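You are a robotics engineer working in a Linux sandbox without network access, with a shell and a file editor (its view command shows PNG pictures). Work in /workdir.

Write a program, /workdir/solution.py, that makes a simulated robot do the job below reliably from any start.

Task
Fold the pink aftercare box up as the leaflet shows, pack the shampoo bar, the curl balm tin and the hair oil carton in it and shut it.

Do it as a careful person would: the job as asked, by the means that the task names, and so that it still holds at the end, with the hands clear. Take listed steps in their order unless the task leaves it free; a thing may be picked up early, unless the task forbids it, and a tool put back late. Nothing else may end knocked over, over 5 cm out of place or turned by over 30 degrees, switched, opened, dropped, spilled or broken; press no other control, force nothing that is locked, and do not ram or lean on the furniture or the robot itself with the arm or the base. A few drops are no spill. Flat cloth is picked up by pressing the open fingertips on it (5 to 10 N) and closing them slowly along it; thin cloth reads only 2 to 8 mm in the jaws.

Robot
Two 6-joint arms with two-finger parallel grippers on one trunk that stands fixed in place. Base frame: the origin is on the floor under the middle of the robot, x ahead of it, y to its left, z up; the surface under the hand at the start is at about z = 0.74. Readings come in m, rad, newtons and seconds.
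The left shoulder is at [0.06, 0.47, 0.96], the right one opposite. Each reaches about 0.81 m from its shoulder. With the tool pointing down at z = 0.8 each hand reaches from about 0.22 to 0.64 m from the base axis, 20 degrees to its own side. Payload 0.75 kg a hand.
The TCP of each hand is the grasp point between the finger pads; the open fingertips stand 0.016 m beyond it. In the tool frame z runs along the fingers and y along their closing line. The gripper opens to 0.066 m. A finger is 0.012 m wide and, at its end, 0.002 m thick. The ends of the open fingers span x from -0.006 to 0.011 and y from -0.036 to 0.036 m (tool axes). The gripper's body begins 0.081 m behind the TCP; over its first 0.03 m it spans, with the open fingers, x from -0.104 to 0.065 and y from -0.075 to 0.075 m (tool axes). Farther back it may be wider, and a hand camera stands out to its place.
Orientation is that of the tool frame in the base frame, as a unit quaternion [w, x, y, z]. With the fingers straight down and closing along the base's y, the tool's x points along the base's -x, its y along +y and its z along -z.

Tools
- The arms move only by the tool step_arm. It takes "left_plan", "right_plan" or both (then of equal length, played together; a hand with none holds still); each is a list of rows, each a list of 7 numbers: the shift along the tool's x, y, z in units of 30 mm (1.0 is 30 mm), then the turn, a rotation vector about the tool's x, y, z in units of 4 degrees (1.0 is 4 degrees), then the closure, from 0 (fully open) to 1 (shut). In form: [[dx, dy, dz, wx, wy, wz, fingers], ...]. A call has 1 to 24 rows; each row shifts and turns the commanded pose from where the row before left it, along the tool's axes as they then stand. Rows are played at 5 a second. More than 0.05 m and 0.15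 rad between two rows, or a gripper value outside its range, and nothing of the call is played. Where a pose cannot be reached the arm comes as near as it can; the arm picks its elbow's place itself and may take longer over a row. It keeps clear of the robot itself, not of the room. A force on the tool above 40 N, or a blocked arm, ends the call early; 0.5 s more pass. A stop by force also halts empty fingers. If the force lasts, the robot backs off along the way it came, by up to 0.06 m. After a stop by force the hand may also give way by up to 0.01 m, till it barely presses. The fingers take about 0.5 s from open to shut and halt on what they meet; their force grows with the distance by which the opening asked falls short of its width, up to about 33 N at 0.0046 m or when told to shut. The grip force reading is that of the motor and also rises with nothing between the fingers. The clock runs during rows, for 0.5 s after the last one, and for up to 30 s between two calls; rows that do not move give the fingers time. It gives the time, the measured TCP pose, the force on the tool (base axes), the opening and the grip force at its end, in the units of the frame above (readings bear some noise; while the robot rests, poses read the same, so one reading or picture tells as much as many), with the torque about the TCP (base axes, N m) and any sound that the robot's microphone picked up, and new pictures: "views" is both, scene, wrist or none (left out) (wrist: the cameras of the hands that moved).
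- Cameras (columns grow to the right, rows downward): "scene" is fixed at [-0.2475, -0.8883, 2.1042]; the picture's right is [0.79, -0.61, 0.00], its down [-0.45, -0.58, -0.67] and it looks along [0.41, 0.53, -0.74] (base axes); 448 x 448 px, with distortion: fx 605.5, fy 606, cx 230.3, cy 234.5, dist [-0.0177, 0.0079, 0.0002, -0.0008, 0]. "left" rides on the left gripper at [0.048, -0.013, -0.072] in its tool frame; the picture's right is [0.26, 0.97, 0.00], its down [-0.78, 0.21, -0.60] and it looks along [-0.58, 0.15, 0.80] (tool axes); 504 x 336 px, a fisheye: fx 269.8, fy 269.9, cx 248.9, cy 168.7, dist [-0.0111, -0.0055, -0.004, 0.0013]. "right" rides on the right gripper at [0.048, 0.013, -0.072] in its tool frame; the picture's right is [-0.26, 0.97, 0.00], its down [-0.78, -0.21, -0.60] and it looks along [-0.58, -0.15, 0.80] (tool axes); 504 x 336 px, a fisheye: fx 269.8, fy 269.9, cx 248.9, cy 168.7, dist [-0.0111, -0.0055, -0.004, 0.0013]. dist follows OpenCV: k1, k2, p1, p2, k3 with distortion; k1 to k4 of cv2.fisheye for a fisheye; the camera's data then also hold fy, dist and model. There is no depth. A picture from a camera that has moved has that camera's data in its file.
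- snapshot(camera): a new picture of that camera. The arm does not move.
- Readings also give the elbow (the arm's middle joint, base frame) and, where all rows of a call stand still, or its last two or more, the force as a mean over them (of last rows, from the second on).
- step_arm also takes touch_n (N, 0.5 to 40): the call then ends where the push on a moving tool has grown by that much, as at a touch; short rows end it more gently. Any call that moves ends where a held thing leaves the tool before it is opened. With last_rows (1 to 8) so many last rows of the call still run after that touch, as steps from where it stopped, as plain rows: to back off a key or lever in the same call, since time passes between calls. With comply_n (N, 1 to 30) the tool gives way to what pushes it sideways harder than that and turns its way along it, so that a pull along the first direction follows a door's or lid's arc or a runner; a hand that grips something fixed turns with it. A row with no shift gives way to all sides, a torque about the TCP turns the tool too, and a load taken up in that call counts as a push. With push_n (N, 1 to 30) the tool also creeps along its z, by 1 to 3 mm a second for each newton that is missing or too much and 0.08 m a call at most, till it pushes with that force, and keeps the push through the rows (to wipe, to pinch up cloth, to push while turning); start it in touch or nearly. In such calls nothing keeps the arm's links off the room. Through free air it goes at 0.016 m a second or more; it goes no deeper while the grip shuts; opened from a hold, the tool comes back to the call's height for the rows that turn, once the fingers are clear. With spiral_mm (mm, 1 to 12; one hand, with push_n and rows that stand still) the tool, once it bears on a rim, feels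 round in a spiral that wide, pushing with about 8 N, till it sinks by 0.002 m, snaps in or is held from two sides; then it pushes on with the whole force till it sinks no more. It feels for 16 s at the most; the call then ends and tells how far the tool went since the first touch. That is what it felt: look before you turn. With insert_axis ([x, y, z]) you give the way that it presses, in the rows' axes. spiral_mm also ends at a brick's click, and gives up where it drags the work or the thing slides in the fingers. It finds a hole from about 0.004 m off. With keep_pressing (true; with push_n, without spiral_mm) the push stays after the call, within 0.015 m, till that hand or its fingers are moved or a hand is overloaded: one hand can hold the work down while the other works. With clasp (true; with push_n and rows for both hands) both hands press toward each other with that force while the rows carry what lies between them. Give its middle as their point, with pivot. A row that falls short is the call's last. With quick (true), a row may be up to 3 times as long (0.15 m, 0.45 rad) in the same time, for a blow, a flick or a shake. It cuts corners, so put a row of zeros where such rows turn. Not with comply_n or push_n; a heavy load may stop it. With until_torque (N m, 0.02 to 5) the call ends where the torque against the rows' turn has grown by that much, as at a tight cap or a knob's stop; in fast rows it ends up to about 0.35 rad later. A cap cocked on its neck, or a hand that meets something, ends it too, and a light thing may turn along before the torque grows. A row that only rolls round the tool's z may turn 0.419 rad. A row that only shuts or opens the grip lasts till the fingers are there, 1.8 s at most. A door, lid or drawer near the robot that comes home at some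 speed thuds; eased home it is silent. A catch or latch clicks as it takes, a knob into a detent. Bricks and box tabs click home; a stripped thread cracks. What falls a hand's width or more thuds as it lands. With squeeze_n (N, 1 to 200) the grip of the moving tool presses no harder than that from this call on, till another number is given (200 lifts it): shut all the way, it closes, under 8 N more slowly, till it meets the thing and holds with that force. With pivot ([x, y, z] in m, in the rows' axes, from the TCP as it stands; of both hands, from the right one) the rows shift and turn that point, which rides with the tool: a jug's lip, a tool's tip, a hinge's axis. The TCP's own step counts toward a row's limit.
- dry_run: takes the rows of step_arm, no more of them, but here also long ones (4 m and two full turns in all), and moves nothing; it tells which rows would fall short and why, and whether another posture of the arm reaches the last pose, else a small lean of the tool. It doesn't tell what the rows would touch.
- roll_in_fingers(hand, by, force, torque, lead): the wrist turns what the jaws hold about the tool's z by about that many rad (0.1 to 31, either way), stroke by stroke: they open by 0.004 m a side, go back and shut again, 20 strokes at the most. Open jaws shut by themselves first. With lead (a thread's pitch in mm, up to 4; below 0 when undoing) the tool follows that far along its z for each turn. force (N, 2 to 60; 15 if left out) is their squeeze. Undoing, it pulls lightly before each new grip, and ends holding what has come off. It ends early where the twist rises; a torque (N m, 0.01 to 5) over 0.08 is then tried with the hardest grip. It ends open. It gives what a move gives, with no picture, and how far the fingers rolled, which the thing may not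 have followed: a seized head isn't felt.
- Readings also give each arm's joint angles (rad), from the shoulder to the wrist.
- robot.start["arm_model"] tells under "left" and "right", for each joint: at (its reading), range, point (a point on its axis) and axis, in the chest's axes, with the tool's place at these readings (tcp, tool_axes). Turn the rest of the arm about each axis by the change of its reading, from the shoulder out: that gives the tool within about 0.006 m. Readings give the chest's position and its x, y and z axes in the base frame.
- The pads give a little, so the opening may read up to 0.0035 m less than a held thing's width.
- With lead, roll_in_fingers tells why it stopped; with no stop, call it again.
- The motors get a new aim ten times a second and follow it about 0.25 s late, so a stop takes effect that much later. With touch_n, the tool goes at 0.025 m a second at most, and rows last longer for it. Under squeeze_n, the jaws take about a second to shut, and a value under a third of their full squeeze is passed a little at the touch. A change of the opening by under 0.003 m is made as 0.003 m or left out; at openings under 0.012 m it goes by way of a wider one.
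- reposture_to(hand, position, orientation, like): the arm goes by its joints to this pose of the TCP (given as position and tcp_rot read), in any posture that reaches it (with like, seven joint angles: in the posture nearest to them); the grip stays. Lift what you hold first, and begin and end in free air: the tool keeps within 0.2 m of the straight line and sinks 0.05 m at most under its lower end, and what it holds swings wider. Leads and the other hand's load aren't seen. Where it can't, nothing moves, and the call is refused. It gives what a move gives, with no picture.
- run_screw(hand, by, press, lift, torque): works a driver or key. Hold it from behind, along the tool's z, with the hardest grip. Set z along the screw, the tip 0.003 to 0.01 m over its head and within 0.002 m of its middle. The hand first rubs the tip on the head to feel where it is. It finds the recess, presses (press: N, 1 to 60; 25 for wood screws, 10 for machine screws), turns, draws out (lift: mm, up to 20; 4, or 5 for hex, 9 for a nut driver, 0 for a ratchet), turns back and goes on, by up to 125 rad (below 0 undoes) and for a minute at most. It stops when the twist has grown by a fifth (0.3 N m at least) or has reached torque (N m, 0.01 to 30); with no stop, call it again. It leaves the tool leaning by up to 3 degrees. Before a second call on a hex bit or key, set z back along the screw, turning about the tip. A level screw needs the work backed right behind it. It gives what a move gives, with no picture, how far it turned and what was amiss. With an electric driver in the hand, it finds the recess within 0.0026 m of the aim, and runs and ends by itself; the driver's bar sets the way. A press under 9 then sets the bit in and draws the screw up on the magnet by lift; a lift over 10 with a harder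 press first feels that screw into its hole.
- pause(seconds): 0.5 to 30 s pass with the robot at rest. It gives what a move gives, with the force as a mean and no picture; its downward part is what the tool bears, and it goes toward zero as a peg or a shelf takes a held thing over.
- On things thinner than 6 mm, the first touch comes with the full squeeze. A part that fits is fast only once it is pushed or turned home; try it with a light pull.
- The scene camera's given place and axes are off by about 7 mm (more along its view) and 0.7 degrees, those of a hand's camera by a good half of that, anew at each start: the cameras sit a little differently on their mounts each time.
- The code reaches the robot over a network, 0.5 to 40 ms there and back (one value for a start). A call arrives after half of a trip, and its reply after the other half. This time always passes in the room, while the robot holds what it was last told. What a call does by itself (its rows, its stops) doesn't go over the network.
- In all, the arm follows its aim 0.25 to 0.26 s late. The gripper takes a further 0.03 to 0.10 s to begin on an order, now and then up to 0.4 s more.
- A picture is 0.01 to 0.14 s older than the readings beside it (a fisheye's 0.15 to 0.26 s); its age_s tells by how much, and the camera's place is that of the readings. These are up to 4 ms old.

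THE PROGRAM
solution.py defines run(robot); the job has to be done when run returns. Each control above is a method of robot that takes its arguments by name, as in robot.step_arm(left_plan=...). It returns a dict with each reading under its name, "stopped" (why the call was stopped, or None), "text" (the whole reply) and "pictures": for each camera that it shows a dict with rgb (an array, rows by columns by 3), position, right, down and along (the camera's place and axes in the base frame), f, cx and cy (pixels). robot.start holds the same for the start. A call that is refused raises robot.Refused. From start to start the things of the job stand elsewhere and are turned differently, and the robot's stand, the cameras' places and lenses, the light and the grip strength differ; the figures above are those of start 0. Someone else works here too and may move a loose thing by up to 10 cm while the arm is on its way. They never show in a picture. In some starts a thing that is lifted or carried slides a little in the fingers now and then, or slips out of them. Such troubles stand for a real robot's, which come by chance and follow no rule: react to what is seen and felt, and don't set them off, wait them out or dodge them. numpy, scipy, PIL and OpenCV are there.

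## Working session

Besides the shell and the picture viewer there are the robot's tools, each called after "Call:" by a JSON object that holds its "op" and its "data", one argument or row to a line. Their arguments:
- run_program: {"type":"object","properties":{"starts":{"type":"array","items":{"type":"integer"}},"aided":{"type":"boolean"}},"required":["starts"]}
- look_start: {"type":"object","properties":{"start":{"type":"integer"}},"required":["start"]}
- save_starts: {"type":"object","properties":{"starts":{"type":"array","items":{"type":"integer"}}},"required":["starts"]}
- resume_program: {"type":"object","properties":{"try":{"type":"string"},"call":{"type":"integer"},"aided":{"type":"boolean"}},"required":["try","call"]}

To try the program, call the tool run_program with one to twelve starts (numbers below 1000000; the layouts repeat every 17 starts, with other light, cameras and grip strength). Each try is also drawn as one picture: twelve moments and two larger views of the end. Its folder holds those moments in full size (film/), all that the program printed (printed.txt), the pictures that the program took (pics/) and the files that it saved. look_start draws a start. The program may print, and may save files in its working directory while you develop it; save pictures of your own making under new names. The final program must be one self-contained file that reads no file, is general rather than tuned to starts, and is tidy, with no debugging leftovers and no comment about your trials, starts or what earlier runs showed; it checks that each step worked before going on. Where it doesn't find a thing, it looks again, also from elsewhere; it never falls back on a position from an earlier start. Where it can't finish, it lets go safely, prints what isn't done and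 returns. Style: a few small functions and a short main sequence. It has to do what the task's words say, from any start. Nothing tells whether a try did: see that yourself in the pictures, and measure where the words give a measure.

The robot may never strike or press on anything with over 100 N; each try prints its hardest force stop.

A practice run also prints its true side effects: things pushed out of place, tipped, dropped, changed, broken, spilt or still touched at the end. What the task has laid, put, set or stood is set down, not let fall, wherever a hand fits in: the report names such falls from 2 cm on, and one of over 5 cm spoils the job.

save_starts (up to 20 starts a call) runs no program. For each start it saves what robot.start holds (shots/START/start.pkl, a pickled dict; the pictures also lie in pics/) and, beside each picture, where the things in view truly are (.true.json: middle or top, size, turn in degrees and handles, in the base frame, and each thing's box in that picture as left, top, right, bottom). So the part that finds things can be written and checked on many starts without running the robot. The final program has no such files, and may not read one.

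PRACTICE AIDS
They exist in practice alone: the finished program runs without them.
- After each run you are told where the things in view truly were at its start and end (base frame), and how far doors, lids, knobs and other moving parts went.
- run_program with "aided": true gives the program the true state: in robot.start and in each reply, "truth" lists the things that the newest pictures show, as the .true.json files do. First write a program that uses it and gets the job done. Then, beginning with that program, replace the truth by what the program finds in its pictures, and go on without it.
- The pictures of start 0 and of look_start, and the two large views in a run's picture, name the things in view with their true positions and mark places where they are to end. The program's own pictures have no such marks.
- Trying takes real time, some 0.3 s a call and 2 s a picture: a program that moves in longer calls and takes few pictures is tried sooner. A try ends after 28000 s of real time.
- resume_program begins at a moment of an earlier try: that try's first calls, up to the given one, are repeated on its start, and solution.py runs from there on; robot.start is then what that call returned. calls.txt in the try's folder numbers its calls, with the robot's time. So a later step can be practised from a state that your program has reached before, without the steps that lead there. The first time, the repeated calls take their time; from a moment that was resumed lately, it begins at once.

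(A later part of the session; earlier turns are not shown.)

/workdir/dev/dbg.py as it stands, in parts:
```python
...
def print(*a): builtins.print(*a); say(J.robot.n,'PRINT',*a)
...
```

View /tmp/ends81_0.png

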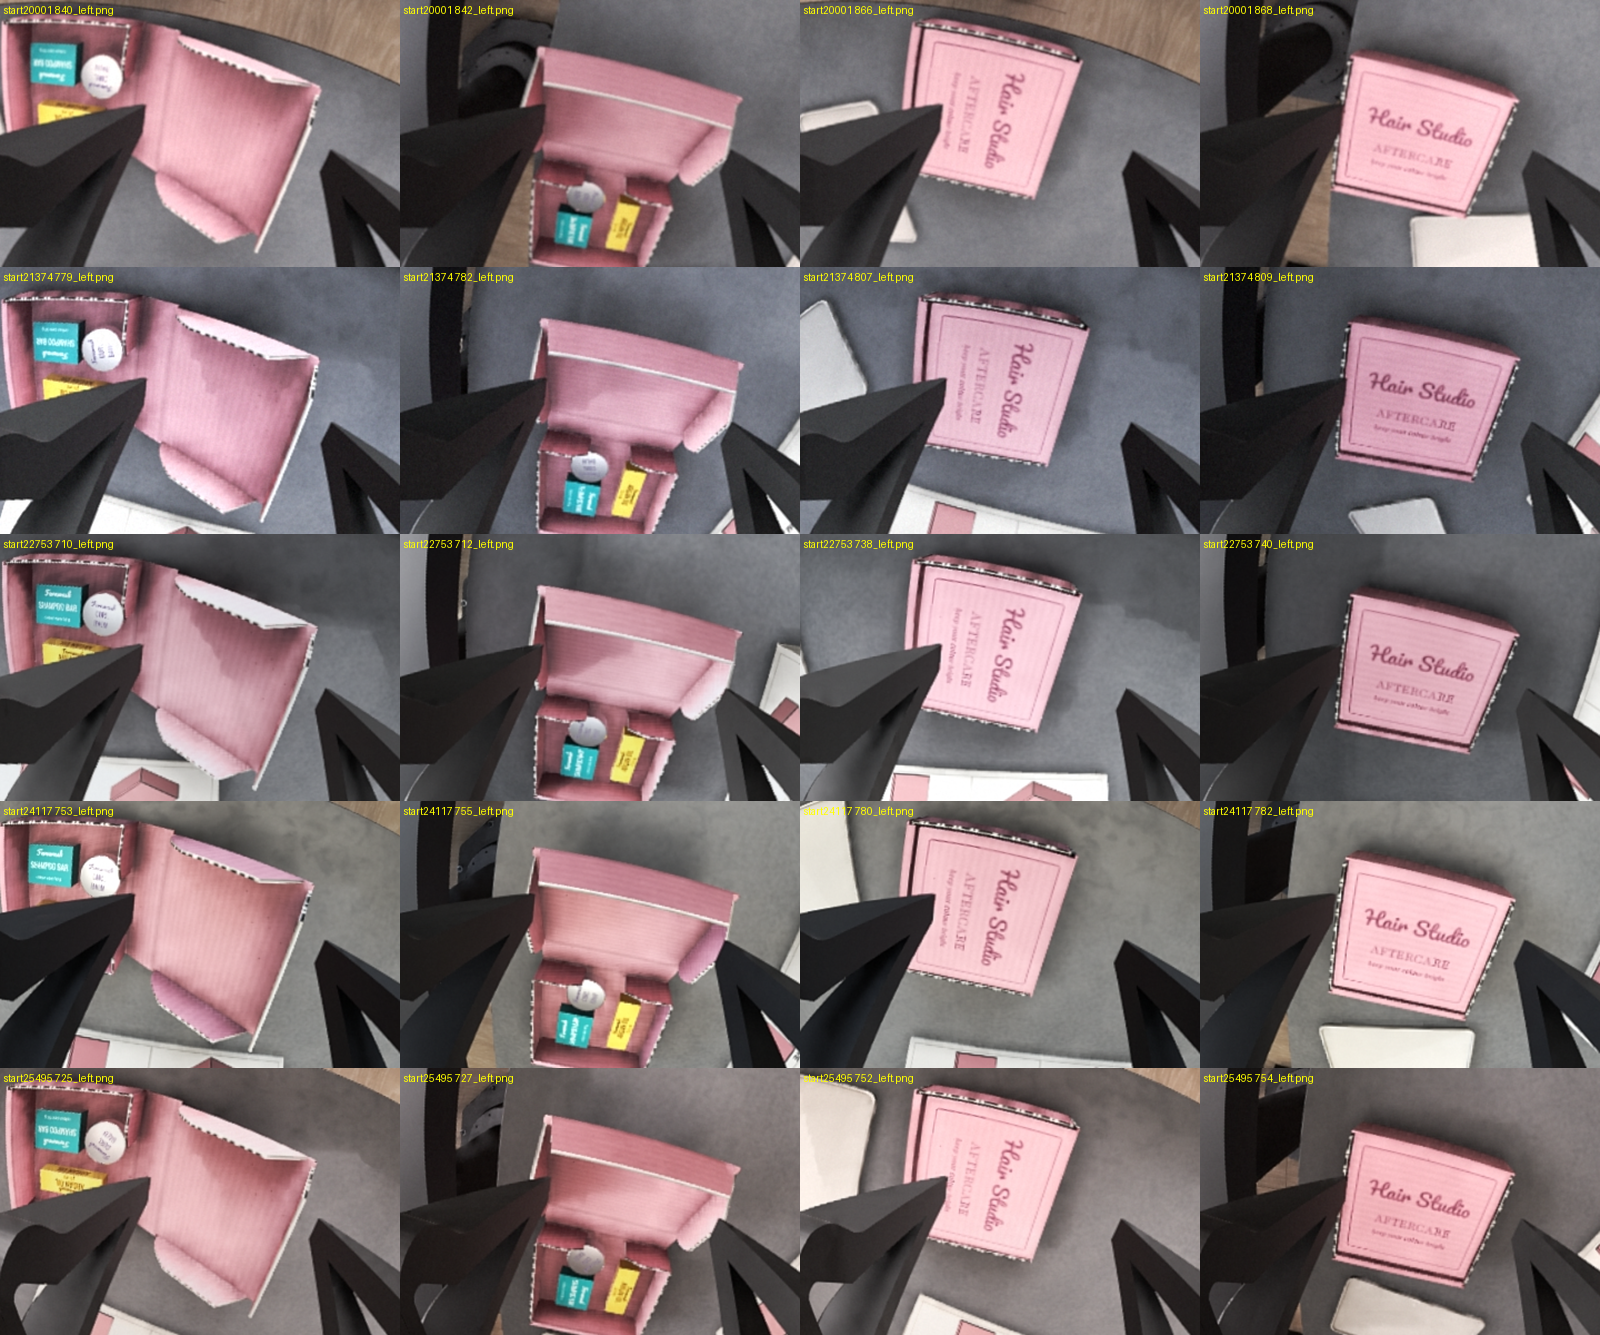

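View /tmp/ends81_1.png

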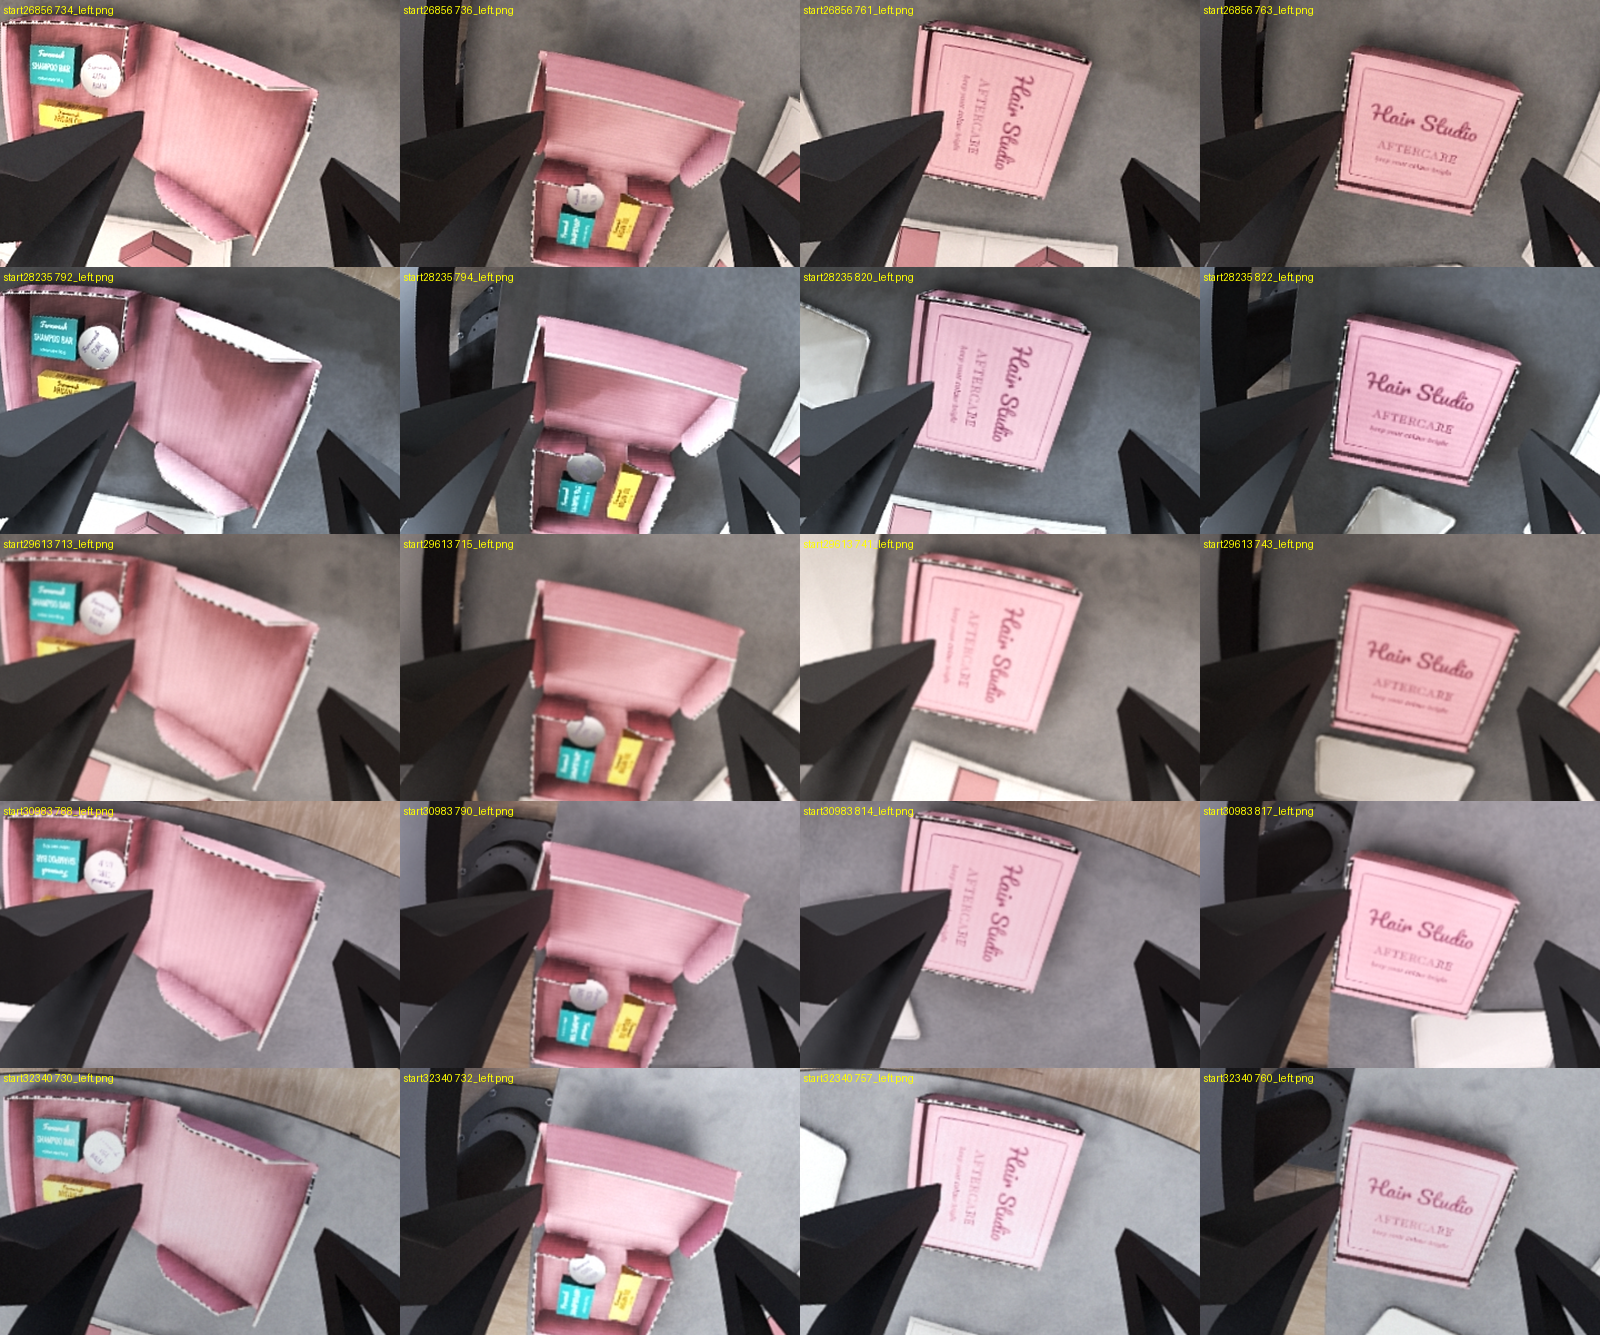

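```bash
cd /workdir; grep -h -B5 -A1 "passed its limit" runs/07[2-6]*/log.txt | grep -v "^folding" | cut -c1-150 | sed 's/(left hand): the force.*limit//' | head -90; head -3 runs/081_start20001/calls.txt; ls runs/081_start20001
```

```text
220 LOOK t356 q0.91 (390 171 -0) err -0 -1 0.4 peak 8
  222 l glance 0.80 of 130 by 0 -3 
   228 l caught -102,1,3 e3,1,1 w 56.4 g 12.6 F-1,4,26 (391 172 0 y0 t0) rsi:85
   229 l rock 14 -101,1,11 e-2,1,1 w 55.6 g 10.3 F-5,5,24 (391 172 0 y0 t0) lsi:19
   230 l rock 2 -102,1,5 e-2,1,1 w 56.0 g 16.9 F-5,4,34 (391 172 0 y0 t0) lsi:5
231 STOP stopped in row 3  at 42 N (the readings are from after the 
   233 l jaws -1 66 -103,0,3 e1,-0,1 w 65.2 g 0.1 F-2,-1,10 (393 172 0 y0 t0)
  235 l off -101,-1,67 e3,-1,3 w 66.0 g 0.1 F0,0,-4 (393 172 1 y0 t0)
235 PRINT folding the left side - stopped in row 3  at 42 N (the readings are from after the stop);
243 LOOK t391 q0.90 (391 171 -0) err -0 0 0.2 lsi:8[4] peak 35
--
   264 l rock 30 -94,3,15 e-5,3,2 w 42.2 g 6.4 F-10,8,26 (398 171 0 y0 t0) lsi:53
   265 l rock 42 -90,3,19 e-4,3,2 w 41.8 g 8.9 F-11,9,29 (399 171 0 y0 t0) lsi:65
   266 l jaws 42 31 -90,3,19 e-7,3,5 w 41.8 g 9.0 F-15,11,34 (399 171 0 y0 t0)
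   268 l jaws 42 44 -86,0,19 e2,-0,1 w 43.6 g 0.1 F2,-1,12 (403 169 0 y1 t0) lsi:62
   273 l caught -99,2,3 e6,2,0 w 43.4 g 2.7 F6,-3,19 (397 171 1 y0 t0) lsi:34
274 STOP stopped in row 5  at 40 N (the readings are from after the 
   276 l jaws 16 39 -95,1,9 e-4,1,1 w 38.4 g 1.1 F-5,5,6 (398 170 0 y0 t0) lsi:50
  278 l off -103,-2,68 e1,-2,4 w 66.0 g 0.1 F-1,0,-4 (404 169 1 y1 t0) lsi:35
278 PRINT folding the left side - stopped in row 5  at 40 N (the readings are from after the stop);
286 LOOK t465 q0.92 (403 168 1) err -0 0 0.1 lsi:35 peak 38
--
   261 l jaws 20 54 -74,2,12 e-0,2,0 w 52.2 g 0.0 F-4,3,18 (396 212 0 y-1 t0) lsi:80
   262 l jaws 42 34 -62,1,15 e-1,1,0 w 31.7 g 0.0 F-4,1,17 (396 212 0 y-1 t0) lsi:119
   263 l jaws 42 21 -62,2,11 e-6,2,0 w 20.2 g 0.1 F-12,6,21 (396 212 0 y-1 t0) lsi:130
   264 l jaws 42 10 -61,2,9 e-9,2,3 w 15.4 g 8.1 F-11,5,24 (396 212 0 y-1 t0) lsi:140 lfe:-9 lbe:-9
   266 l jaws 42 18 -61,2,10 e-5,2,1 w 17.0 g 0.0 F-3,2,21 (397 212 0 y-1 t0) lsi:136 lfe:-4 lbe:-4
267 STOP stopped in row 6  at 40 N (the readings are from after the 
267 PRINT folding the left side - stopped in row 6  at 40 N (the readings are from after the stop);
275 LOOK t451 q0.93 (408 206 -0) err -0 -0 0.3 lsi:77 peak 26
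--
   284 l jaws 34 55 -59,-1,19 e-1,-1,1 w 54.4 g 0.1 F-3,1,18 (406 208 0 y0 t0) lsi:101
   285 l jaws 34 26 -51,-1,12 e-4,-1,1 w 28.2 g 4.5 F-7,4,21 (406 208 0 y0 t0) lsi:138 lfe:-6 lbe:-6
   286 l jaws 34 19 -52,-1,11 e-8,-1,3 w 21.8 g 8.8 F-9,5,26 (406 208 0 y0 t0) lsi:144 lfe:-15 lbe:-15
   287 l jaws 34 13 -52,-1,11 e-11,-1,4 w 19.5 g 11.4 F-14,6,28 (406 208 0 y0 t0) lsi:146 lfe:-19 lbe:-19
  290 l flat -52,-1,10 e-10,-1,3 w 17.0 g 8.7 F-8,5,20 (406 208 0 y0 t0) lsi:150 lfe:-33 lbe:-33
292 STOP stopped in row 1  at 41 N (the readings are from after the 
292 PRINT folding the left side - stopped in row 1  at 41 N (the readings are from after the stop);
301 LOOK t485 q0.95 (444 206 2) err -0 -1 -0.1 lsi:88 lfe:-14 lbe:-15 peak 32
--
  650 r rub (-4, 4) -49,-66,23 e1,7,13 w 8.1 g 30.1 F-3,-9,-1 (381 114 1 y0 t0)
  651 l press 58,-71,53 e-2,-1,-2 w 0.0 g 27.1 F4,-4,26 (381 114 1 y0 t0)
  652 r rub (-4, 4) -49,-65,22 e1,8,12 w 8.1 g 30.9 F-7,-12,-2 (381 114 0 y0 t0) wt:60
  653 l press 58,-71,52 e-2,-1,-3 w 0.0 g 26.9 F7,-5,34 (381 114 0 y0 t0) iw:119
  654 r rub (-4, 4) -49,-65,22 e1,8,12 w 8.1 g 31.2 F-6,-10,-2 (381 114 1 y0 t0)
658 STOP stopped in row 4  at 40 N (the readings are from after the 
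658 PRINT rolling the front wall in - stopped in row 4  at 40 N (the readings are from after the st
663 STOP stopped in row 1 (right hand): the held thing left the tool; the commanded pose is now the measured one
--
   631 l jaws 35 38 -53,208,15 e-4,1,1 w 37.3 g 0.1 F-6,4,14 (366 73 1 y1 t0) llw:116
   632 l jaws 35 26 -51,208,12 e-7,1,1 w 24.8 g 0.1 F-11,4,16 (366 73 1 y1 t0) llw:137
   633 l jaws 35 16 -48,208,9 e-8,1,1 w 15.4 g 0.0 F-11,5,18 (366 73 1 y1 t0) llw:156
  635 l flat -47,208,9 e-7,0,1 w 15.3 g 0.0 F-10,5,17 (366 73 1 y1 t0)
   637 l jaws 35 18 -48,207,9 e-7,0,1 w 16.5 g 0.1 F-10,3,22 (366 73 1 y1 t0) llw:154
638 STOP stopped in row 5  at 52 N (the readings are from after the 
638 PRINT folding the left lid wing - stopped in row 5  at 52 N (the readings are from after the st
649 LOOK t1101 q0.88 (373 71 -0) err 0 2 0.5 fw:98[90] bw:0 li:0 llw:90 peak 28
--
   145 l rock 16 95,0,10 e1,0,-0 w 43.2 g 5.9 F3,-3,21 (388 169 0 y3 t0) rsi:38
   146 l rock 30 93,0,14 e3,-0,1 w 42.8 g 7.1 F6,-4,19 (388 169 0 y3 t0) rsi:52
   147 l rock 42 90,0,18 e3,-0,2 w 42.2 g 8.7 F3,-1,19 (388 169 0 y3 t0) rsi:64
   148 l jaws 42 32 89,0,18 e6,-0,5 w 42.2 g 8.9 F4,-1,21 (388 169 0 y3 t0)
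   150 l jaws 42 46 90,0,19 e1,0,1 w 44.5 g 0.1 F0,1,13 (387 169 0 y3 t0) rsi:33
154 STOP stopped in row 3  at 40 N (the readings are from after the 
   156 l jaws 0 46 96,-4,3 e1,-4,0 w 46.6 g 0.2 F5,-5,6 (388 169 0 y2 t0) rsi:31
  158 l off 109,-2,73 e4,-2,9 w 65.6 g 0.1 F0,-0,-3 (385 170 1 y2 t0)
158 PRINT folding the right side - stopped in row 3  at 40 N (the readings are from after the stop)
166 LOOK t273 q0.93 (378 169 2) err -0 -1 0.1 rsi:30 peak 30
--
   237 l rock 14 -100,0,11 e-1,0,1 w 55.4 g 13.0 F-6,5,22 (389 176 0 y0 t0) lsi:19
   238 l rock 2 -102,0,5 e-2,-0,1 w 56.3 g 15.2 F-4,4,25 (389 176 0 y0 t0) lsi:5
   239 l jaws -1 62 -105,-1,3 e-2,-1,1 w 61.1 g 0.0 F-3,1,23 (393 176 0 y0 t0)
   243 l caught -101,-1,3 e2,-1,1 w 52.1 g 0.0 F-0,1,17 (393 176 0 y0 t0)
   244 l rock 16 -99,-2,11 e-3,-2,1 w 50.4 g 8.4 F-5,3,16 (393 176 0 y0 t0) lsi:23
245 STOP stopped in row 5  at 40 N (the readings are from after the 
   247 l jaws 32 48 -94,-1,17 e-1,-1,1 w 47.9 g 0.1 F-4,3,7 (398 176 0 y1 t0) lsi:14
  249 l off -103,-2,69 e2,-2,5 w 65.9 g 0.1 F-1,1,-3 (400 176 1 y1 t0)
249 PRINT folding the left side - stopped in row 5  at 40 N (the readings are from after the stop);
257 LOOK t426 q0.91 (400 171 1) err -0 -1 0.2 lsi:14 peak 31
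--
187 LOOK t308 q0.87 (367 166 -1) err 0 -0 -0.2 rsi:85 rfe:-7 rbe:-7 peak 25
  189 l glance 0.68 of 63 by -0 0 
  194 l carried 82,1,27 e1,1,-1 w 2.0 g 16.9 F-6,5,2 (388 166 3 y0 t1) rsi:89
199 LOOK t330 q0.88 (390 169 0) err 0 -1 -0.2 peak 8
  201 l glance 0.72 of 94 by -1 -1 
205 STOP stopped in row 4  at 42 N (the readings are from after the 
   207 l jaws -1 66 -105,-1,4 e-1,-1,2 w 66.0 g 0.0 F-3,4,6 (388 166 0 y0 t0) rsi:86
  209 l off -103,-2,67 e2,-2,3 w 66.0 g 0.0 F-0,-0,-2 (387 166 1 y0 t0)
209 PRINT folding the left side - stopped in row 4  at 42 N (the readings are from after the stop);
217 LOOK t353 q0.88 (389 169 0) err 1 -1 -0.3 lsi:0 peak 13
1 1.7 s reposture_to
2 2.5 s step_arm
3 3.6 s reposture_to
calls.txt
film
film.png
pics
printed.txt
solution.py
```

```bash
cd /workdir && cmp solution.py dev/bak/solution_081.py && python3 -c "
out=[]
for i,l in enumerate([0,1,2,3,4,8,10,14,1,8]):
    b=410000+i*23719; out.append(b+(l-b)%17)
print(out,[o%17 for o in out])"
```

```text
[410006, 433722, 457438, 481171, 504887, 528606, 552323, 576042, 599761, 623483] [0, 1, 2, 3, 4, 8, 10, 14, 1, 8]
```

Call:
{"op": "run_program", "data": {
  "starts": [410006,433722,457438,481171,504887,528606,552323,576042,599761,623483],
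  "aided": false
}}

```text
start 410006: the program ran to its end; ended at 1201 s after 709 calls; force stops 0; side effects: none; picture: runs/082_start410006/film.png
truly, at the start (base frame, m): pink aftercare box middle [0.457, 0.053, 0.741], turned 24.0 degrees; shampoo bar middle [0.395, -0.259, 0.754], turned -103.0 degrees; pink aftercare box inside top [0.456, 0.055, 0.743], turned 24.0 degrees; curl balm tin middle [0.469, -0.282, 0.754], turned -115.0 degrees; hair oil carton middle [0.539, -0.304, 0.754], turned -110.0 degrees; goods tray middle [0.467, -0.281, 0.745], turned -107.0 degrees; pink aftercare box left front ear middle [0.401, -0.084, 0.741], turned to -0.0 degrees (shut 90.0, open 0.0); pink aftercare box left back ear middle [0.319, 0.102, 0.741], turned to 0.0 degrees (shut 90.0, open 0.0); pink aftercare box left side middle [0.36, 0.01, 0.741], turned to -0.0 degrees (shut 90.0, open 0.0); pink aftercare box inner wall middle [0.52, -0.09, 0.741], turned to 0.0 degrees (shut 90.0, open 0.0); pink aftercare box wall top middle [0.509, -0.065, 0.741], turned to -0.0 degrees (shut 90.0, open 0.0); pink aftercare box left lid wing middle [0.288, 0.197, 0.741], turned to 0.0 degrees (shut 90.0, open 0.0); pink aftercare box front wall middle [0.498, -0.04, 0.741], turned to -0.0 degrees (shut 90.0, open 0.0); pink aftercare box back wall middle [0.416, 0.146, 0.741], turned to -0.0 degrees (shut 90.0, open 0.0); pink aftercare box lid middle [0.377, 0.233, 0.741], turned to 0.0 degrees (shut 90.0, open 0.0); pink aftercare box right back ear middle [0.513, 0.188, 0.741], turned to 0.0 degrees (shut 90.0, open 0.0)
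truly, at the end (base frame, m): pink aftercare box middle [0.377, 0.083, 0.741], turned 1.0 degrees; goods tray middle [0.467, -0.281, 0.745], turned -107.0 degrees; pink aftercare box back wall middle [0.375, 0.161, 0.766], turned to 87.5 degrees (shut 90.0, open 0.0); pink aftercare box lid middle [0.377, 0.09, 0.79], turned to 93.1 degrees (shut 90.0, open 0.0); pink aftercare box left lid wing middle [0.3, 0.086, 0.771], turned to 90.0 degrees (shut 90.0, open 0.0); pink aftercare box left side middle [0.295, 0.081, 0.766], turned to 89.4 degrees (shut 90.0, open 0.0); pink aftercare box right side middle [0.459, 0.085, 0.766], turned to 89.4 degrees (shut 90.0, open 0.0); pink aftercare box wall top middle [0.379, 0.01, 0.791], turned to 83.8 degrees (shut 90.0, open 0.0); pink aftercare box lid flap middle [0.378, 0.018, 0.769], turned to 86.6 degrees (shut 90.0, open 0.0); pink aftercare box inner wall middle [0.378, 0.013, 0.767], turned to 95.3 degrees (shut 90.0, open 0.0); pink aftercare box front wall middle [0.379, 0.006, 0.766], turned to 89.4 degrees (shut 90.0, open 0.0)
truly, parts that move: pink aftercare box left front ear turns from 90 (shut) to 0 (open) degrees: -0 at the start, -22.6 to 162.1 on the way, 89.6 at the end; pink aftercare box left back ear turns from 90 (shut) to 0 (open) degrees: 0 at the start, -23 to 165 on the way, 89.6 at the end; pink aftercare box left side turns from 90 (shut) to 0 (open) degrees: -0 at the start, -0 to 146.4 on the way, 89.4 at the end; pink aftercare box inner wall turns from 90 (shut) to 0 (open) degrees: 0 at the start, 0 to 108.4 on the way, 95.3 at the end; pink aftercare box wall top turns from 90 (shut) to 0 (open) degrees: -0 at the start, -0.1 to 97.7 on the way, 83.8 at the end; pink aftercare box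 left lid wing turns from 90 (shut) to 0 (open) degrees: 0 at the start, 0 to 154 on the way, 90 at the end; pink aftercare box front wall turns from 90 (shut) to 0 (open) degrees: -0 at the start, -3.6 to 90.7 on the way, 89.4 at the end; pink aftercare box back wall turns from 90 (shut) to 0 (open) degrees: -0 at the start, -1.2 to 90.5 on the way, 87.5 at the end

start 433722: the program ran to its end; ended at 1259 s after 726 calls; force stops 1, the hardest at 40 N; side effects: none; picture: runs/082_start433722/film.png
truly, at the start (base frame, m): pink aftercare box middle [0.371, 0.029, 0.741], turned 13.0 degrees; shampoo bar middle [0.289, -0.333, 0.754], turned -64.0 degrees; pink aftercare box inside top [0.37, 0.031, 0.743], turned 13.0 degrees; curl balm tin middle [0.361, -0.303, 0.754], turned -76.0 degrees; hair oil carton middle [0.429, -0.276, 0.754], turned -71.0 degrees; pink aftercare box left side middle [0.267, 0.005, 0.741], turned to -0.0 degrees (shut 90.0, open 0.0); pink aftercare box left front ear middle [0.291, -0.094, 0.741], turned to -0.0 degrees (shut 90.0, open 0.0); pink aftercare box front wall middle [0.394, -0.069, 0.741], turned to -0.0 degrees (shut 90.0, open 0.0); pink aftercare box left back ear middle [0.245, 0.103, 0.741], turned to 0.0 degrees (shut 90.0, open 0.0); pink aftercare box wall top middle [0.4, -0.096, 0.741], turned to -0.0 degrees (shut 90.0, open 0.0); pink aftercare box back wall middle [0.348, 0.128, 0.741], turned to -0.0 degrees (shut 90.0, open 0.0); pink aftercare box inner wall middle [0.406, -0.123, 0.741], turned to 0.0 degrees (shut 90.0, open 0.0); pink aftercare box right side middle [0.474, 0.053, 0.741], turned to -0.0 degrees (shut 90.0, open 0.0); goods tray middle [0.358, -0.304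, 0.745], turned -68.0 degrees; pink aftercare box right front ear middle [0.497, -0.046, 0.741], turned to -0.0 degrees (shut 90.0, open 0.0); pink aftercare box left lid wing middle [0.232, 0.203, 0.741], turned to 0.0 degrees (shut 90.0, open 0.0)
truly, at the end (base frame, m): pink aftercare box middle [0.374, 0.072, 0.741], turned 0.0 degrees; pink aftercare box inside top [0.374, 0.074, 0.743], turned 0.0 degrees; goods tray middle [0.358, -0.304, 0.745], turned -68.0 degrees; pink aftercare box back wall middle [0.374, 0.15, 0.766], turned to 87.5 degrees (shut 90.0, open 0.0); pink aftercare box lid middle [0.374, 0.079, 0.789], turned to 93.4 degrees (shut 90.0, open 0.0); pink aftercare box left side middle [0.293, 0.072, 0.766], turned to 89.9 degrees (shut 90.0, open 0.0); pink aftercare box right side middle [0.456, 0.073, 0.766], turned to 89.4 degrees (shut 90.0, open 0.0); pink aftercare box wall top middle [0.375, -0.001, 0.791], turned to 89.1 degrees (shut 90.0, open 0.0); pink aftercare box lid flap middle [0.375, 0.007, 0.768], turned to 86.3 degrees (shut 90.0, open 0.0); pink aftercare box inner wall middle [0.375, 0.003, 0.766], turned to 90.1 degrees (shut 90.0, open 0.0); pink aftercare box front wall middle [0.375, -0.005, 0.766], turned to 89.4 degrees (shut 90.0, open 0.0)
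truly, parts that move: pink aftercare box left side turns from 90 (shut) to 0 (open) degrees: -0 at the start, -0 to 152.5 on the way, 89.9 at the end; pink aftercare box left front ear turns from 90 (shut) to 0 (open) degrees: -0 at the start, -50.6 to 162.7 on the way, 89.6 at the end; pink aftercare box front wall turns from 90 (shut) to 0 (open) degrees: -0 at the start, -3.1 to 90.6 on the way, 89.4 at the end; pink aftercare box left back ear turns from 90 (shut) to 0 (open) degrees: 0 at the start, -50.6 to 165.4 on the way, 89.5 at the end; pink aftercare box wall top turns from 90 (shut) to 0 (open) degrees: -0 at the start, -0.1 to 97.6 on the way, 89.1 at the end; pink aftercare box back wall turns from 90 (shut) to 0 (open) degrees: -0 at the start, -1.2 to 90.5 on the way, 87.5 at the end; pink aftercare box inner wall turns from 90 (shut) to 0 (open) degrees: 0 at the start, 0 to 106.9 on the way, 90.1 at the end; pink aftercare box right side turns from 90 (shut) to 0 (open) degrees: -0 at the start, -0 to 146.8 on the way, 89.4 at the end
folding the left side - stopped in row 2 (left hand): the force on the tool passed its limit at 40 N (the readings are from after the stop); the commanded pose is now the measured one

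start 457438: the program ran to its end; ended at 1241 s after 712 calls; force stops 0; side effects: none; picture: runs/082_start457438/film.png
truly, at the start (base frame, m): pink aftercare box middle [0.447, 0.147, 0.741], turned -11.0 degrees; shampoo bar middle [0.525, -0.175, 0.754], turned 98.0 degrees; pink aftercare box inside top [0.448, 0.149, 0.743], turned -11.0 degrees; curl balm tin middle [0.447, -0.181, 0.754], turned 86.0 degrees; hair oil carton middle [0.374, -0.186, 0.754], turned 91.0 degrees; goods tray middle [0.45, -0.181, 0.745], turned 94.0 degrees; pink aftercare box inner wall middle [0.418, -0.007, 0.741], turned to 0.0 degrees (shut 90.0, open 0.0); pink aftercare box wall top middle [0.423, 0.02, 0.741], turned to -0.0 degrees (shut 90.0, open 0.0); pink aftercare box left side middle [0.343, 0.167, 0.741], turned to -0.0 degrees (shut 90.0, open 0.0); pink aftercare box front wall middle [0.428, 0.047, 0.741], turned to -0.0 degrees (shut 90.0, open 0.0); pink aftercare box left front ear middle [0.324, 0.066, 0.741], turned to -0.0 degrees (shut 90.0, open 0.0); pink aftercare box left back ear middle [0.363, 0.266, 0.741], turned to 0.0 degrees (shut 90.0, open 0.0); pink aftercare box right front ear middle [0.532, 0.026, 0.741], turned to -0.0 degrees (shut 90.0, open 0.0); pink aftercare box back wall middle [0.467, 0.246, 0.741], turned to -0.0 degrees (shut 90.0, open 0.0); pink aftercare box left lid wing middle [0.392, 0.362, 0.741], turned to 0.0 degrees (shut 90.0, open 0.0); pink aftercare box right side middle [0.552, 0.127, 0.741], turned to -0.0 degrees (shut 90.0, open 0.0)
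truly, at the end (base frame, m): pink aftercare box middle [0.366, 0.072, 0.741], turned -1.0 degrees; pink aftercare box back wall middle [0.367, 0.15, 0.766], turned to 87.4 degrees (shut 90.0, open 0.0); pink aftercare box lid middle [0.366, 0.079, 0.791], turned to 92.5 degrees (shut 90.0, open 0.0); goods tray middle [0.45, -0.181, 0.745], turned 94.0 degrees; pink aftercare box left lid wing middle [0.289, 0.077, 0.772], turned to 89.6 degrees (shut 90.0, open 0.0); pink aftercare box left side middle [0.284, 0.073, 0.766], turned to 90.0 degrees (shut 90.0, open 0.0); pink aftercare box right side middle [0.448, 0.071, 0.766], turned to 89.2 degrees (shut 90.0, open 0.0); pink aftercare box wall top middle [0.365, -0.002, 0.791], turned to 84.4 degrees (shut 90.0, open 0.0); pink aftercare box lid flap middle [0.365, 0.007, 0.771], turned to 87.1 degrees (shut 90.0, open 0.0); pink aftercare box inner wall middle [0.365, 0.002, 0.767], turned to 94.7 degrees (shut 90.0, open 0.0); pink aftercare box front wall middle [0.365, -0.005, 0.766], turned to 89.4 degrees (shut 90.0, open 0.0)
truly, parts that move: pink aftercare box inner wall turns from 90 (shut) to 0 (open) degrees: 0 at the start, 0 to 111 on the way, 94.7 at the end; pink aftercare box wall top turns from 90 (shut) to 0 (open) degrees: -0 at the start, -0.1 to 97.5 on the way, 84.4 at the end; pink aftercare box left side turns from 90 (shut) to 0 (open) degrees: -0 at the start, -0 to 152 on the way, 90 at the end; pink aftercare box front wall turns from 90 (shut) to 0 (open) degrees: -0 at the start, -5.5 to 90.6 on the way, 89.4 at the end; pink aftercare box left front ear turns from 90 (shut) to 0 (open) degrees: -0 at the start, -49.2 to 162.9 on the way, 89.6 at the end; pink aftercare box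 left back ear turns from 90 (shut) to 0 (open) degrees: 0 at the start, -49.2 to 164.4 on the way, 89.7 at the end; pink aftercare box right front ear turns from 90 (shut) to 0 (open) degrees: -0 at the start, -27.4 to 159.8 on the way, 89.6 at the end; pink aftercare box back wall turns from 90 (shut) to 0 (open) degrees: -0 at the start, -1.4 to 90.5 on the way, 87.4 at the end
packing the hair oil carton - it has slipped out of the fingers

start 481171: the program ran to its end; ended at 1222 s after 708 calls; force stops 1, the hardest at 40 N; side effects: none; picture: runs/082_start481171/film.png
truly, at the start (base frame, m): pink aftercare box middle [0.437, -0.007, 0.741], turned -6.0 degrees; shampoo bar middle [0.496, -0.286, 0.754], turned 124.0 degrees; pink aftercare box inside top [0.437, -0.006, 0.743], turned -6.0 degrees; curl balm tin middle [0.428, -0.325, 0.754], turned 112.0 degrees; hair oil carton middle [0.365, -0.361, 0.754], turned 117.0 degrees; pink aftercare box left side middle [0.331, 0.004, 0.741], turned to -0.0 degrees (shut 90.0, open 0.0); pink aftercare box left front ear middle [0.321, -0.098, 0.741], turned to -0.0 degrees (shut 90.0, open 0.0); pink aftercare box left back ear middle [0.342, 0.104, 0.741], turned to 0.0 degrees (shut 90.0, open 0.0); pink aftercare box front wall middle [0.427, -0.108, 0.741], turned to -0.0 degrees (shut 90.0, open 0.0); goods tray middle [0.431, -0.323, 0.745], turned 120.0 degrees; pink aftercare box back wall middle [0.448, 0.093, 0.741], turned to -0.0 degrees (shut 90.0, open 0.0); pink aftercare box wall top middle [0.424, -0.136, 0.741], turned to -0.0 degrees (shut 90.0, open 0.0); pink aftercare box inner wall middle [0.421, -0.163, 0.741], turned to 0.0 degrees (shut 90.0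, open 0.0); pink aftercare box left lid wing middle [0.363, 0.202, 0.741], turned to 0.0 degrees (shut 90.0, open 0.0); pink aftercare box right side middle [0.543, -0.018, 0.741], turned to -0.0 degrees (shut 90.0, open 0.0); pink aftercare box lid middle [0.458, 0.189, 0.741], turned to 0.0 degrees (shut 90.0, open 0.0)
truly, at the end (base frame, m): pink aftercare box middle [0.358, 0.058, 0.741], turned 0.0 degrees; goods tray middle [0.431, -0.323, 0.745], turned 120.0 degrees; pink aftercare box back wall middle [0.358, 0.135, 0.766], turned to 87.5 degrees (shut 90.0, open 0.0); pink aftercare box lid middle [0.358, 0.065, 0.79], turned to 93.1 degrees (shut 90.0, open 0.0); pink aftercare box left lid wing middle [0.282, 0.062, 0.771], turned to 93.1 degrees (shut 90.0, open 0.0); pink aftercare box left side middle [0.276, 0.058, 0.766], turned to 89.3 degrees (shut 90.0, open 0.0); pink aftercare box right side middle [0.44, 0.057, 0.766], turned to 89.3 degrees (shut 90.0, open 0.0); pink aftercare box wall top middle [0.357, -0.016, 0.791], turned to 84.4 degrees (shut 90.0, open 0.0); pink aftercare box lid flap middle [0.357, -0.007, 0.769], turned to 86.6 degrees (shut 90.0, open 0.0); pink aftercare box inner wall middle [0.357, -0.012, 0.767], turned to 94.7 degrees (shut 90.0, open 0.0); pink aftercare box front wall middle [0.357, -0.019, 0.766], turned to 89.4 degrees (shut 90.0, open 0.0)
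truly, parts that move: pink aftercare box left side turns from 90 (shut) to 0 (open) degrees: -0 at the start, -0 to 149.7 on the way, 89.3 at the end; pink aftercare box left front ear turns from 90 (shut) to 0 (open) degrees: -0 at the start, -36 to 161.7 on the way, 89.6 at the end; pink aftercare box left back ear turns from 90 (shut) to 0 (open) degrees: 0 at the start, -36.2 to 165.1 on the way, 89.5 at the end; pink aftercare box front wall turns from 90 (shut) to 0 (open) degrees: -0 at the start, -4.2 to 91.3 on the way, 89.4 at the end; pink aftercare box back wall turns from 90 (shut) to 0 (open) degrees: -0 at the start, -1.3 to 90.5 on the way, 87.5 at the end; pink aftercare box wall top turns from 90 (shut) to 0 (open) degrees: -0 at the start, -0.1 to 97.5 on the way, 84.4 at the end; pink aftercare box inner wall turns from 90 (shut) to 0 (open) degrees: 0 at the start, 0 to 109.9 on the way, 94.7 at the end; pink aftercare box left lid wing turns from 90 (shut) to 0 (open) degrees: 0 at the start, 0 to 160.7 on the way, 93.1 at the end
folding the right side - stopped in row 1 (left hand): the force on the tool passed its limit at 40 N (the readings are from after the stop); the commanded pose is now the measured one
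packing the curl balm tin - something is in the way

start 504887: the program ran to its end; ended at 1302 s after 760 calls; force stops 0; side effects: none; picture: runs/082_start504887/film.png
truly, at the start (base frame, m): pink aftercare box middle [0.422, 0.079, 0.741], turned 31.0 degrees; shampoo bar middle [0.41, -0.229, 0.754], turned -167.0 degrees; pink aftercare box inside top [0.421, 0.081, 0.743], turned 31.0 degrees; curl balm tin middle [0.423, -0.306, 0.754], turned -179.0 degrees; hair oil carton middle [0.434, -0.378, 0.754], turned -174.0 degrees; pink aftercare box left side middle [0.33, 0.025, 0.741], turned to -0.0 degrees (shut 90.0, open 0.0); pink aftercare box left front ear middle [0.383, -0.063, 0.741], turned to -0.0 degrees (shut 90.0, open 0.0); goods tray middle [0.422, -0.303, 0.745], turned -171.0 degrees; pink aftercare box left back ear middle [0.279, 0.111, 0.741], turned to 0.0 degrees (shut 90.0, open 0.0); pink aftercare box front wall middle [0.473, -0.008, 0.741], turned to -0.0 degrees (shut 90.0, open 0.0); pink aftercare box back wall middle [0.37, 0.166, 0.741], turned to -0.0 degrees (shut 90.0, open 0.0); pink aftercare box wall top middle [0.488, -0.032, 0.741], turned to -0.0 degrees (shut 90.0, open 0.0); pink aftercare box inner wall middle [0.502, -0.055, 0.741], turned to 0.0 degrees (shut 90.0, open 0.0); pink aftercare box right side middle [0.513, 0.134, 0.741], turned to -0.0 degrees (shut 90.0, open 0.0); pink aftercare box left lid wing middle [0.237, 0.202, 0.741], turned to 0.0 degrees (shut 90.0, open 0.0); pink aftercare box right front ear middle [0.565, 0.045, 0.741], turned to -0.0 degrees (shut 90.0, open 0.0)
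truly, at the end (base frame, m): pink aftercare box middle [0.372, 0.068, 0.741], turned 2.0 degrees; goods tray middle [0.422, -0.303, 0.745], turned -171.0 degrees; pink aftercare box back wall middle [0.369, 0.146, 0.766], turned to 87.5 degrees (shut 90.0, open 0.0); pink aftercare box lid middle [0.371, 0.075, 0.79], turned to 93.0 degrees (shut 90.0, open 0.0); pink aftercare box left lid wing middle [0.296, 0.07, 0.771], turned to 93.6 degrees (shut 90.0, open 0.0); pink aftercare box left side middle [0.29, 0.066, 0.766], turned to 89.3 degrees (shut 90.0, open 0.0); pink aftercare box right side middle [0.453, 0.071, 0.766], turned to 89.3 degrees (shut 90.0, open 0.0); pink aftercare box wall top middle [0.374, -0.005, 0.791], turned to 85.6 degrees (shut 90.0, open 0.0); pink aftercare box lid flap middle [0.374, 0.003, 0.769], turned to 86.7 degrees (shut 90.0, open 0.0); pink aftercare box inner wall middle [0.374, -0.001, 0.767], turned to 93.6 degrees (shut 90.0, open 0.0); pink aftercare box front wall middle [0.374, -0.009, 0.766], turned to 89.4 degrees (shut 90.0, open 0.0)
truly, parts that move: pink aftercare box left side turns from 90 (shut) to 0 (open) degrees: -0 at the start, -0 to 148.9 on the way, 89.3 at the end; pink aftercare box left front ear turns from 90 (shut) to 0 (open) degrees: -0 at the start, -28.6 to 162.2 on the way, 89.6 at the end; pink aftercare box left back ear turns from 90 (shut) to 0 (open) degrees: 0 at the start, -29.1 to 164.2 on the way, 89.4 at the end; pink aftercare box front wall turns from 90 (shut) to 0 (open) degrees: -0 at the start, -5.1 to 90.7 on the way, 89.4 at the end; pink aftercare box back wall turns from 90 (shut) to 0 (open) degrees: -0 at the start, -1.2 to 90.5 on the way, 87.5 at the end; pink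 aftercare box wall top turns from 90 (shut) to 0 (open) degrees: -0 at the start, -0.1 to 97.4 on the way, 85.6 at the end; pink aftercare box inner wall turns from 90 (shut) to 0 (open) degrees: 0 at the start, 0 to 110 on the way, 93.6 at the end; pink aftercare box right side turns from 90 (shut) to 0 (open) degrees: -0 at the start, -0 to 144.7 on the way, 89.3 at the end
packing the curl balm tin - it is not between the fingers

start 528606: the program ran to its end; ended at 1394 s after 806 calls; force stops 0; side effects: none; picture: runs/082_start528606/film.png
truly, at the start (base frame, m): pink aftercare box middle [0.477, 0.137, 0.741], turned 24.0 degrees; shampoo bar middle [0.512, -0.22, 0.754], turned 86.0 degrees; pink aftercare box inside top [0.476, 0.139, 0.743], turned 24.0 degrees; curl balm tin middle [0.435, -0.209, 0.754], turned 74.0 degrees; hair oil carton middle [0.362, -0.199, 0.754], turned 79.0 degrees; pink aftercare box left side middle [0.38, 0.093, 0.741], turned to -0.0 degrees (shut 90.0, open 0.0); pink aftercare box left back ear middle [0.339, 0.185, 0.741], turned to 0.0 degrees (shut 90.0, open 0.0); pink aftercare box left front ear middle [0.423, 0.0, 0.741], turned to -0.0 degrees (shut 90.0, open 0.0); pink aftercare box back wall middle [0.435, 0.229, 0.741], turned to -0.0 degrees (shut 90.0, open 0.0); pink aftercare box front wall middle [0.519, 0.045, 0.741], turned to -0.0 degrees (shut 90.0, open 0.0); pink aftercare box left lid wing middle [0.307, 0.28, 0.741], turned to 0.0 degrees (shut 90.0, open 0.0); pink aftercare box wall top middle [0.53, 0.02, 0.741], turned to -0.0 degrees (shut 90.0, open 0.0); goods tray middle [0.438, -0.21, 0.745], turned 82.0 degrees; pink aftercare box inner wall middle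 [0.542, -0.005, 0.741], turned to 0.0 degrees (shut 90.0, open 0.0); pink aftercare box lid middle [0.395, 0.317, 0.741], turned to 0.0 degrees (shut 90.0, open 0.0); pink aftercare box right side middle [0.574, 0.181, 0.741], turned to -0.0 degrees (shut 90.0, open 0.0)
truly, at the end (base frame, m): pink aftercare box middle [0.376, 0.063, 0.741], turned -1.0 degrees; pink aftercare box back wall middle [0.378, 0.141, 0.766], turned to 87.5 degrees (shut 90.0, open 0.0); goods tray middle [0.438, -0.21, 0.745], turned 82.0 degrees; pink aftercare box lid middle [0.376, 0.07, 0.789], turned to 93.9 degrees (shut 90.0, open 0.0); pink aftercare box left lid wing middle [0.3, 0.069, 0.77], turned to 90.7 degrees (shut 90.0, open 0.0); pink aftercare box left side middle [0.295, 0.064, 0.766], turned to 89.6 degrees (shut 90.0, open 0.0); pink aftercare box right side middle [0.458, 0.062, 0.766], turned to 89.4 degrees (shut 90.0, open 0.0); pink aftercare box wall top middle [0.375, -0.01, 0.791], turned to 88.0 degrees (shut 90.0, open 0.0); pink aftercare box inner wall middle [0.375, -0.007, 0.767], turned to 91.2 degrees (shut 90.0, open 0.0); pink aftercare box front wall middle [0.375, -0.014, 0.766], turned to 89.4 degrees (shut 90.0, open 0.0)
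truly, parts that move: pink aftercare box left side turns from 90 (shut) to 0 (open) degrees: -0 at the start, -0 to 150 on the way, 89.6 at the end; pink aftercare box left back ear turns from 90 (shut) to 0 (open) degrees: 0 at the start, -34.9 to 164.2 on the way, 89.4 at the end; pink aftercare box left front ear turns from 90 (shut) to 0 (open) degrees: -0 at the start, -34.3 to 162.4 on the way, 89.6 at the end; pink aftercare box back wall turns from 90 (shut) to 0 (open) degrees: -0 at the start, -1.3 to 90.5 on the way, 87.5 at the end; pink aftercare box front wall turns from 90 (shut) to 0 (open) degrees: -0 at the start, -3.4 to 90.9 on the way, 89.4 at the end; pink aftercare box left lid wing turns from 90 (shut) to 0 (open) degrees: 0 at the start, 0 to 156.6 on the way, 90.7 at the end; pink aftercare box wall top turns from 90 (shut) to 0 (open) degrees: -0 at the start, -0.1 to 97.4 on the way, 88 at the end; pink aftercare box inner wall turns from 90 (shut) to 0 (open) degrees: 0 at the start, 0 to 110.2 on the way, 91.2 at the end
packing the shampoo bar - it is no longer where it was
packing the shampoo bar - something is in the way
packing the hair oil carton - it is no longer where it was

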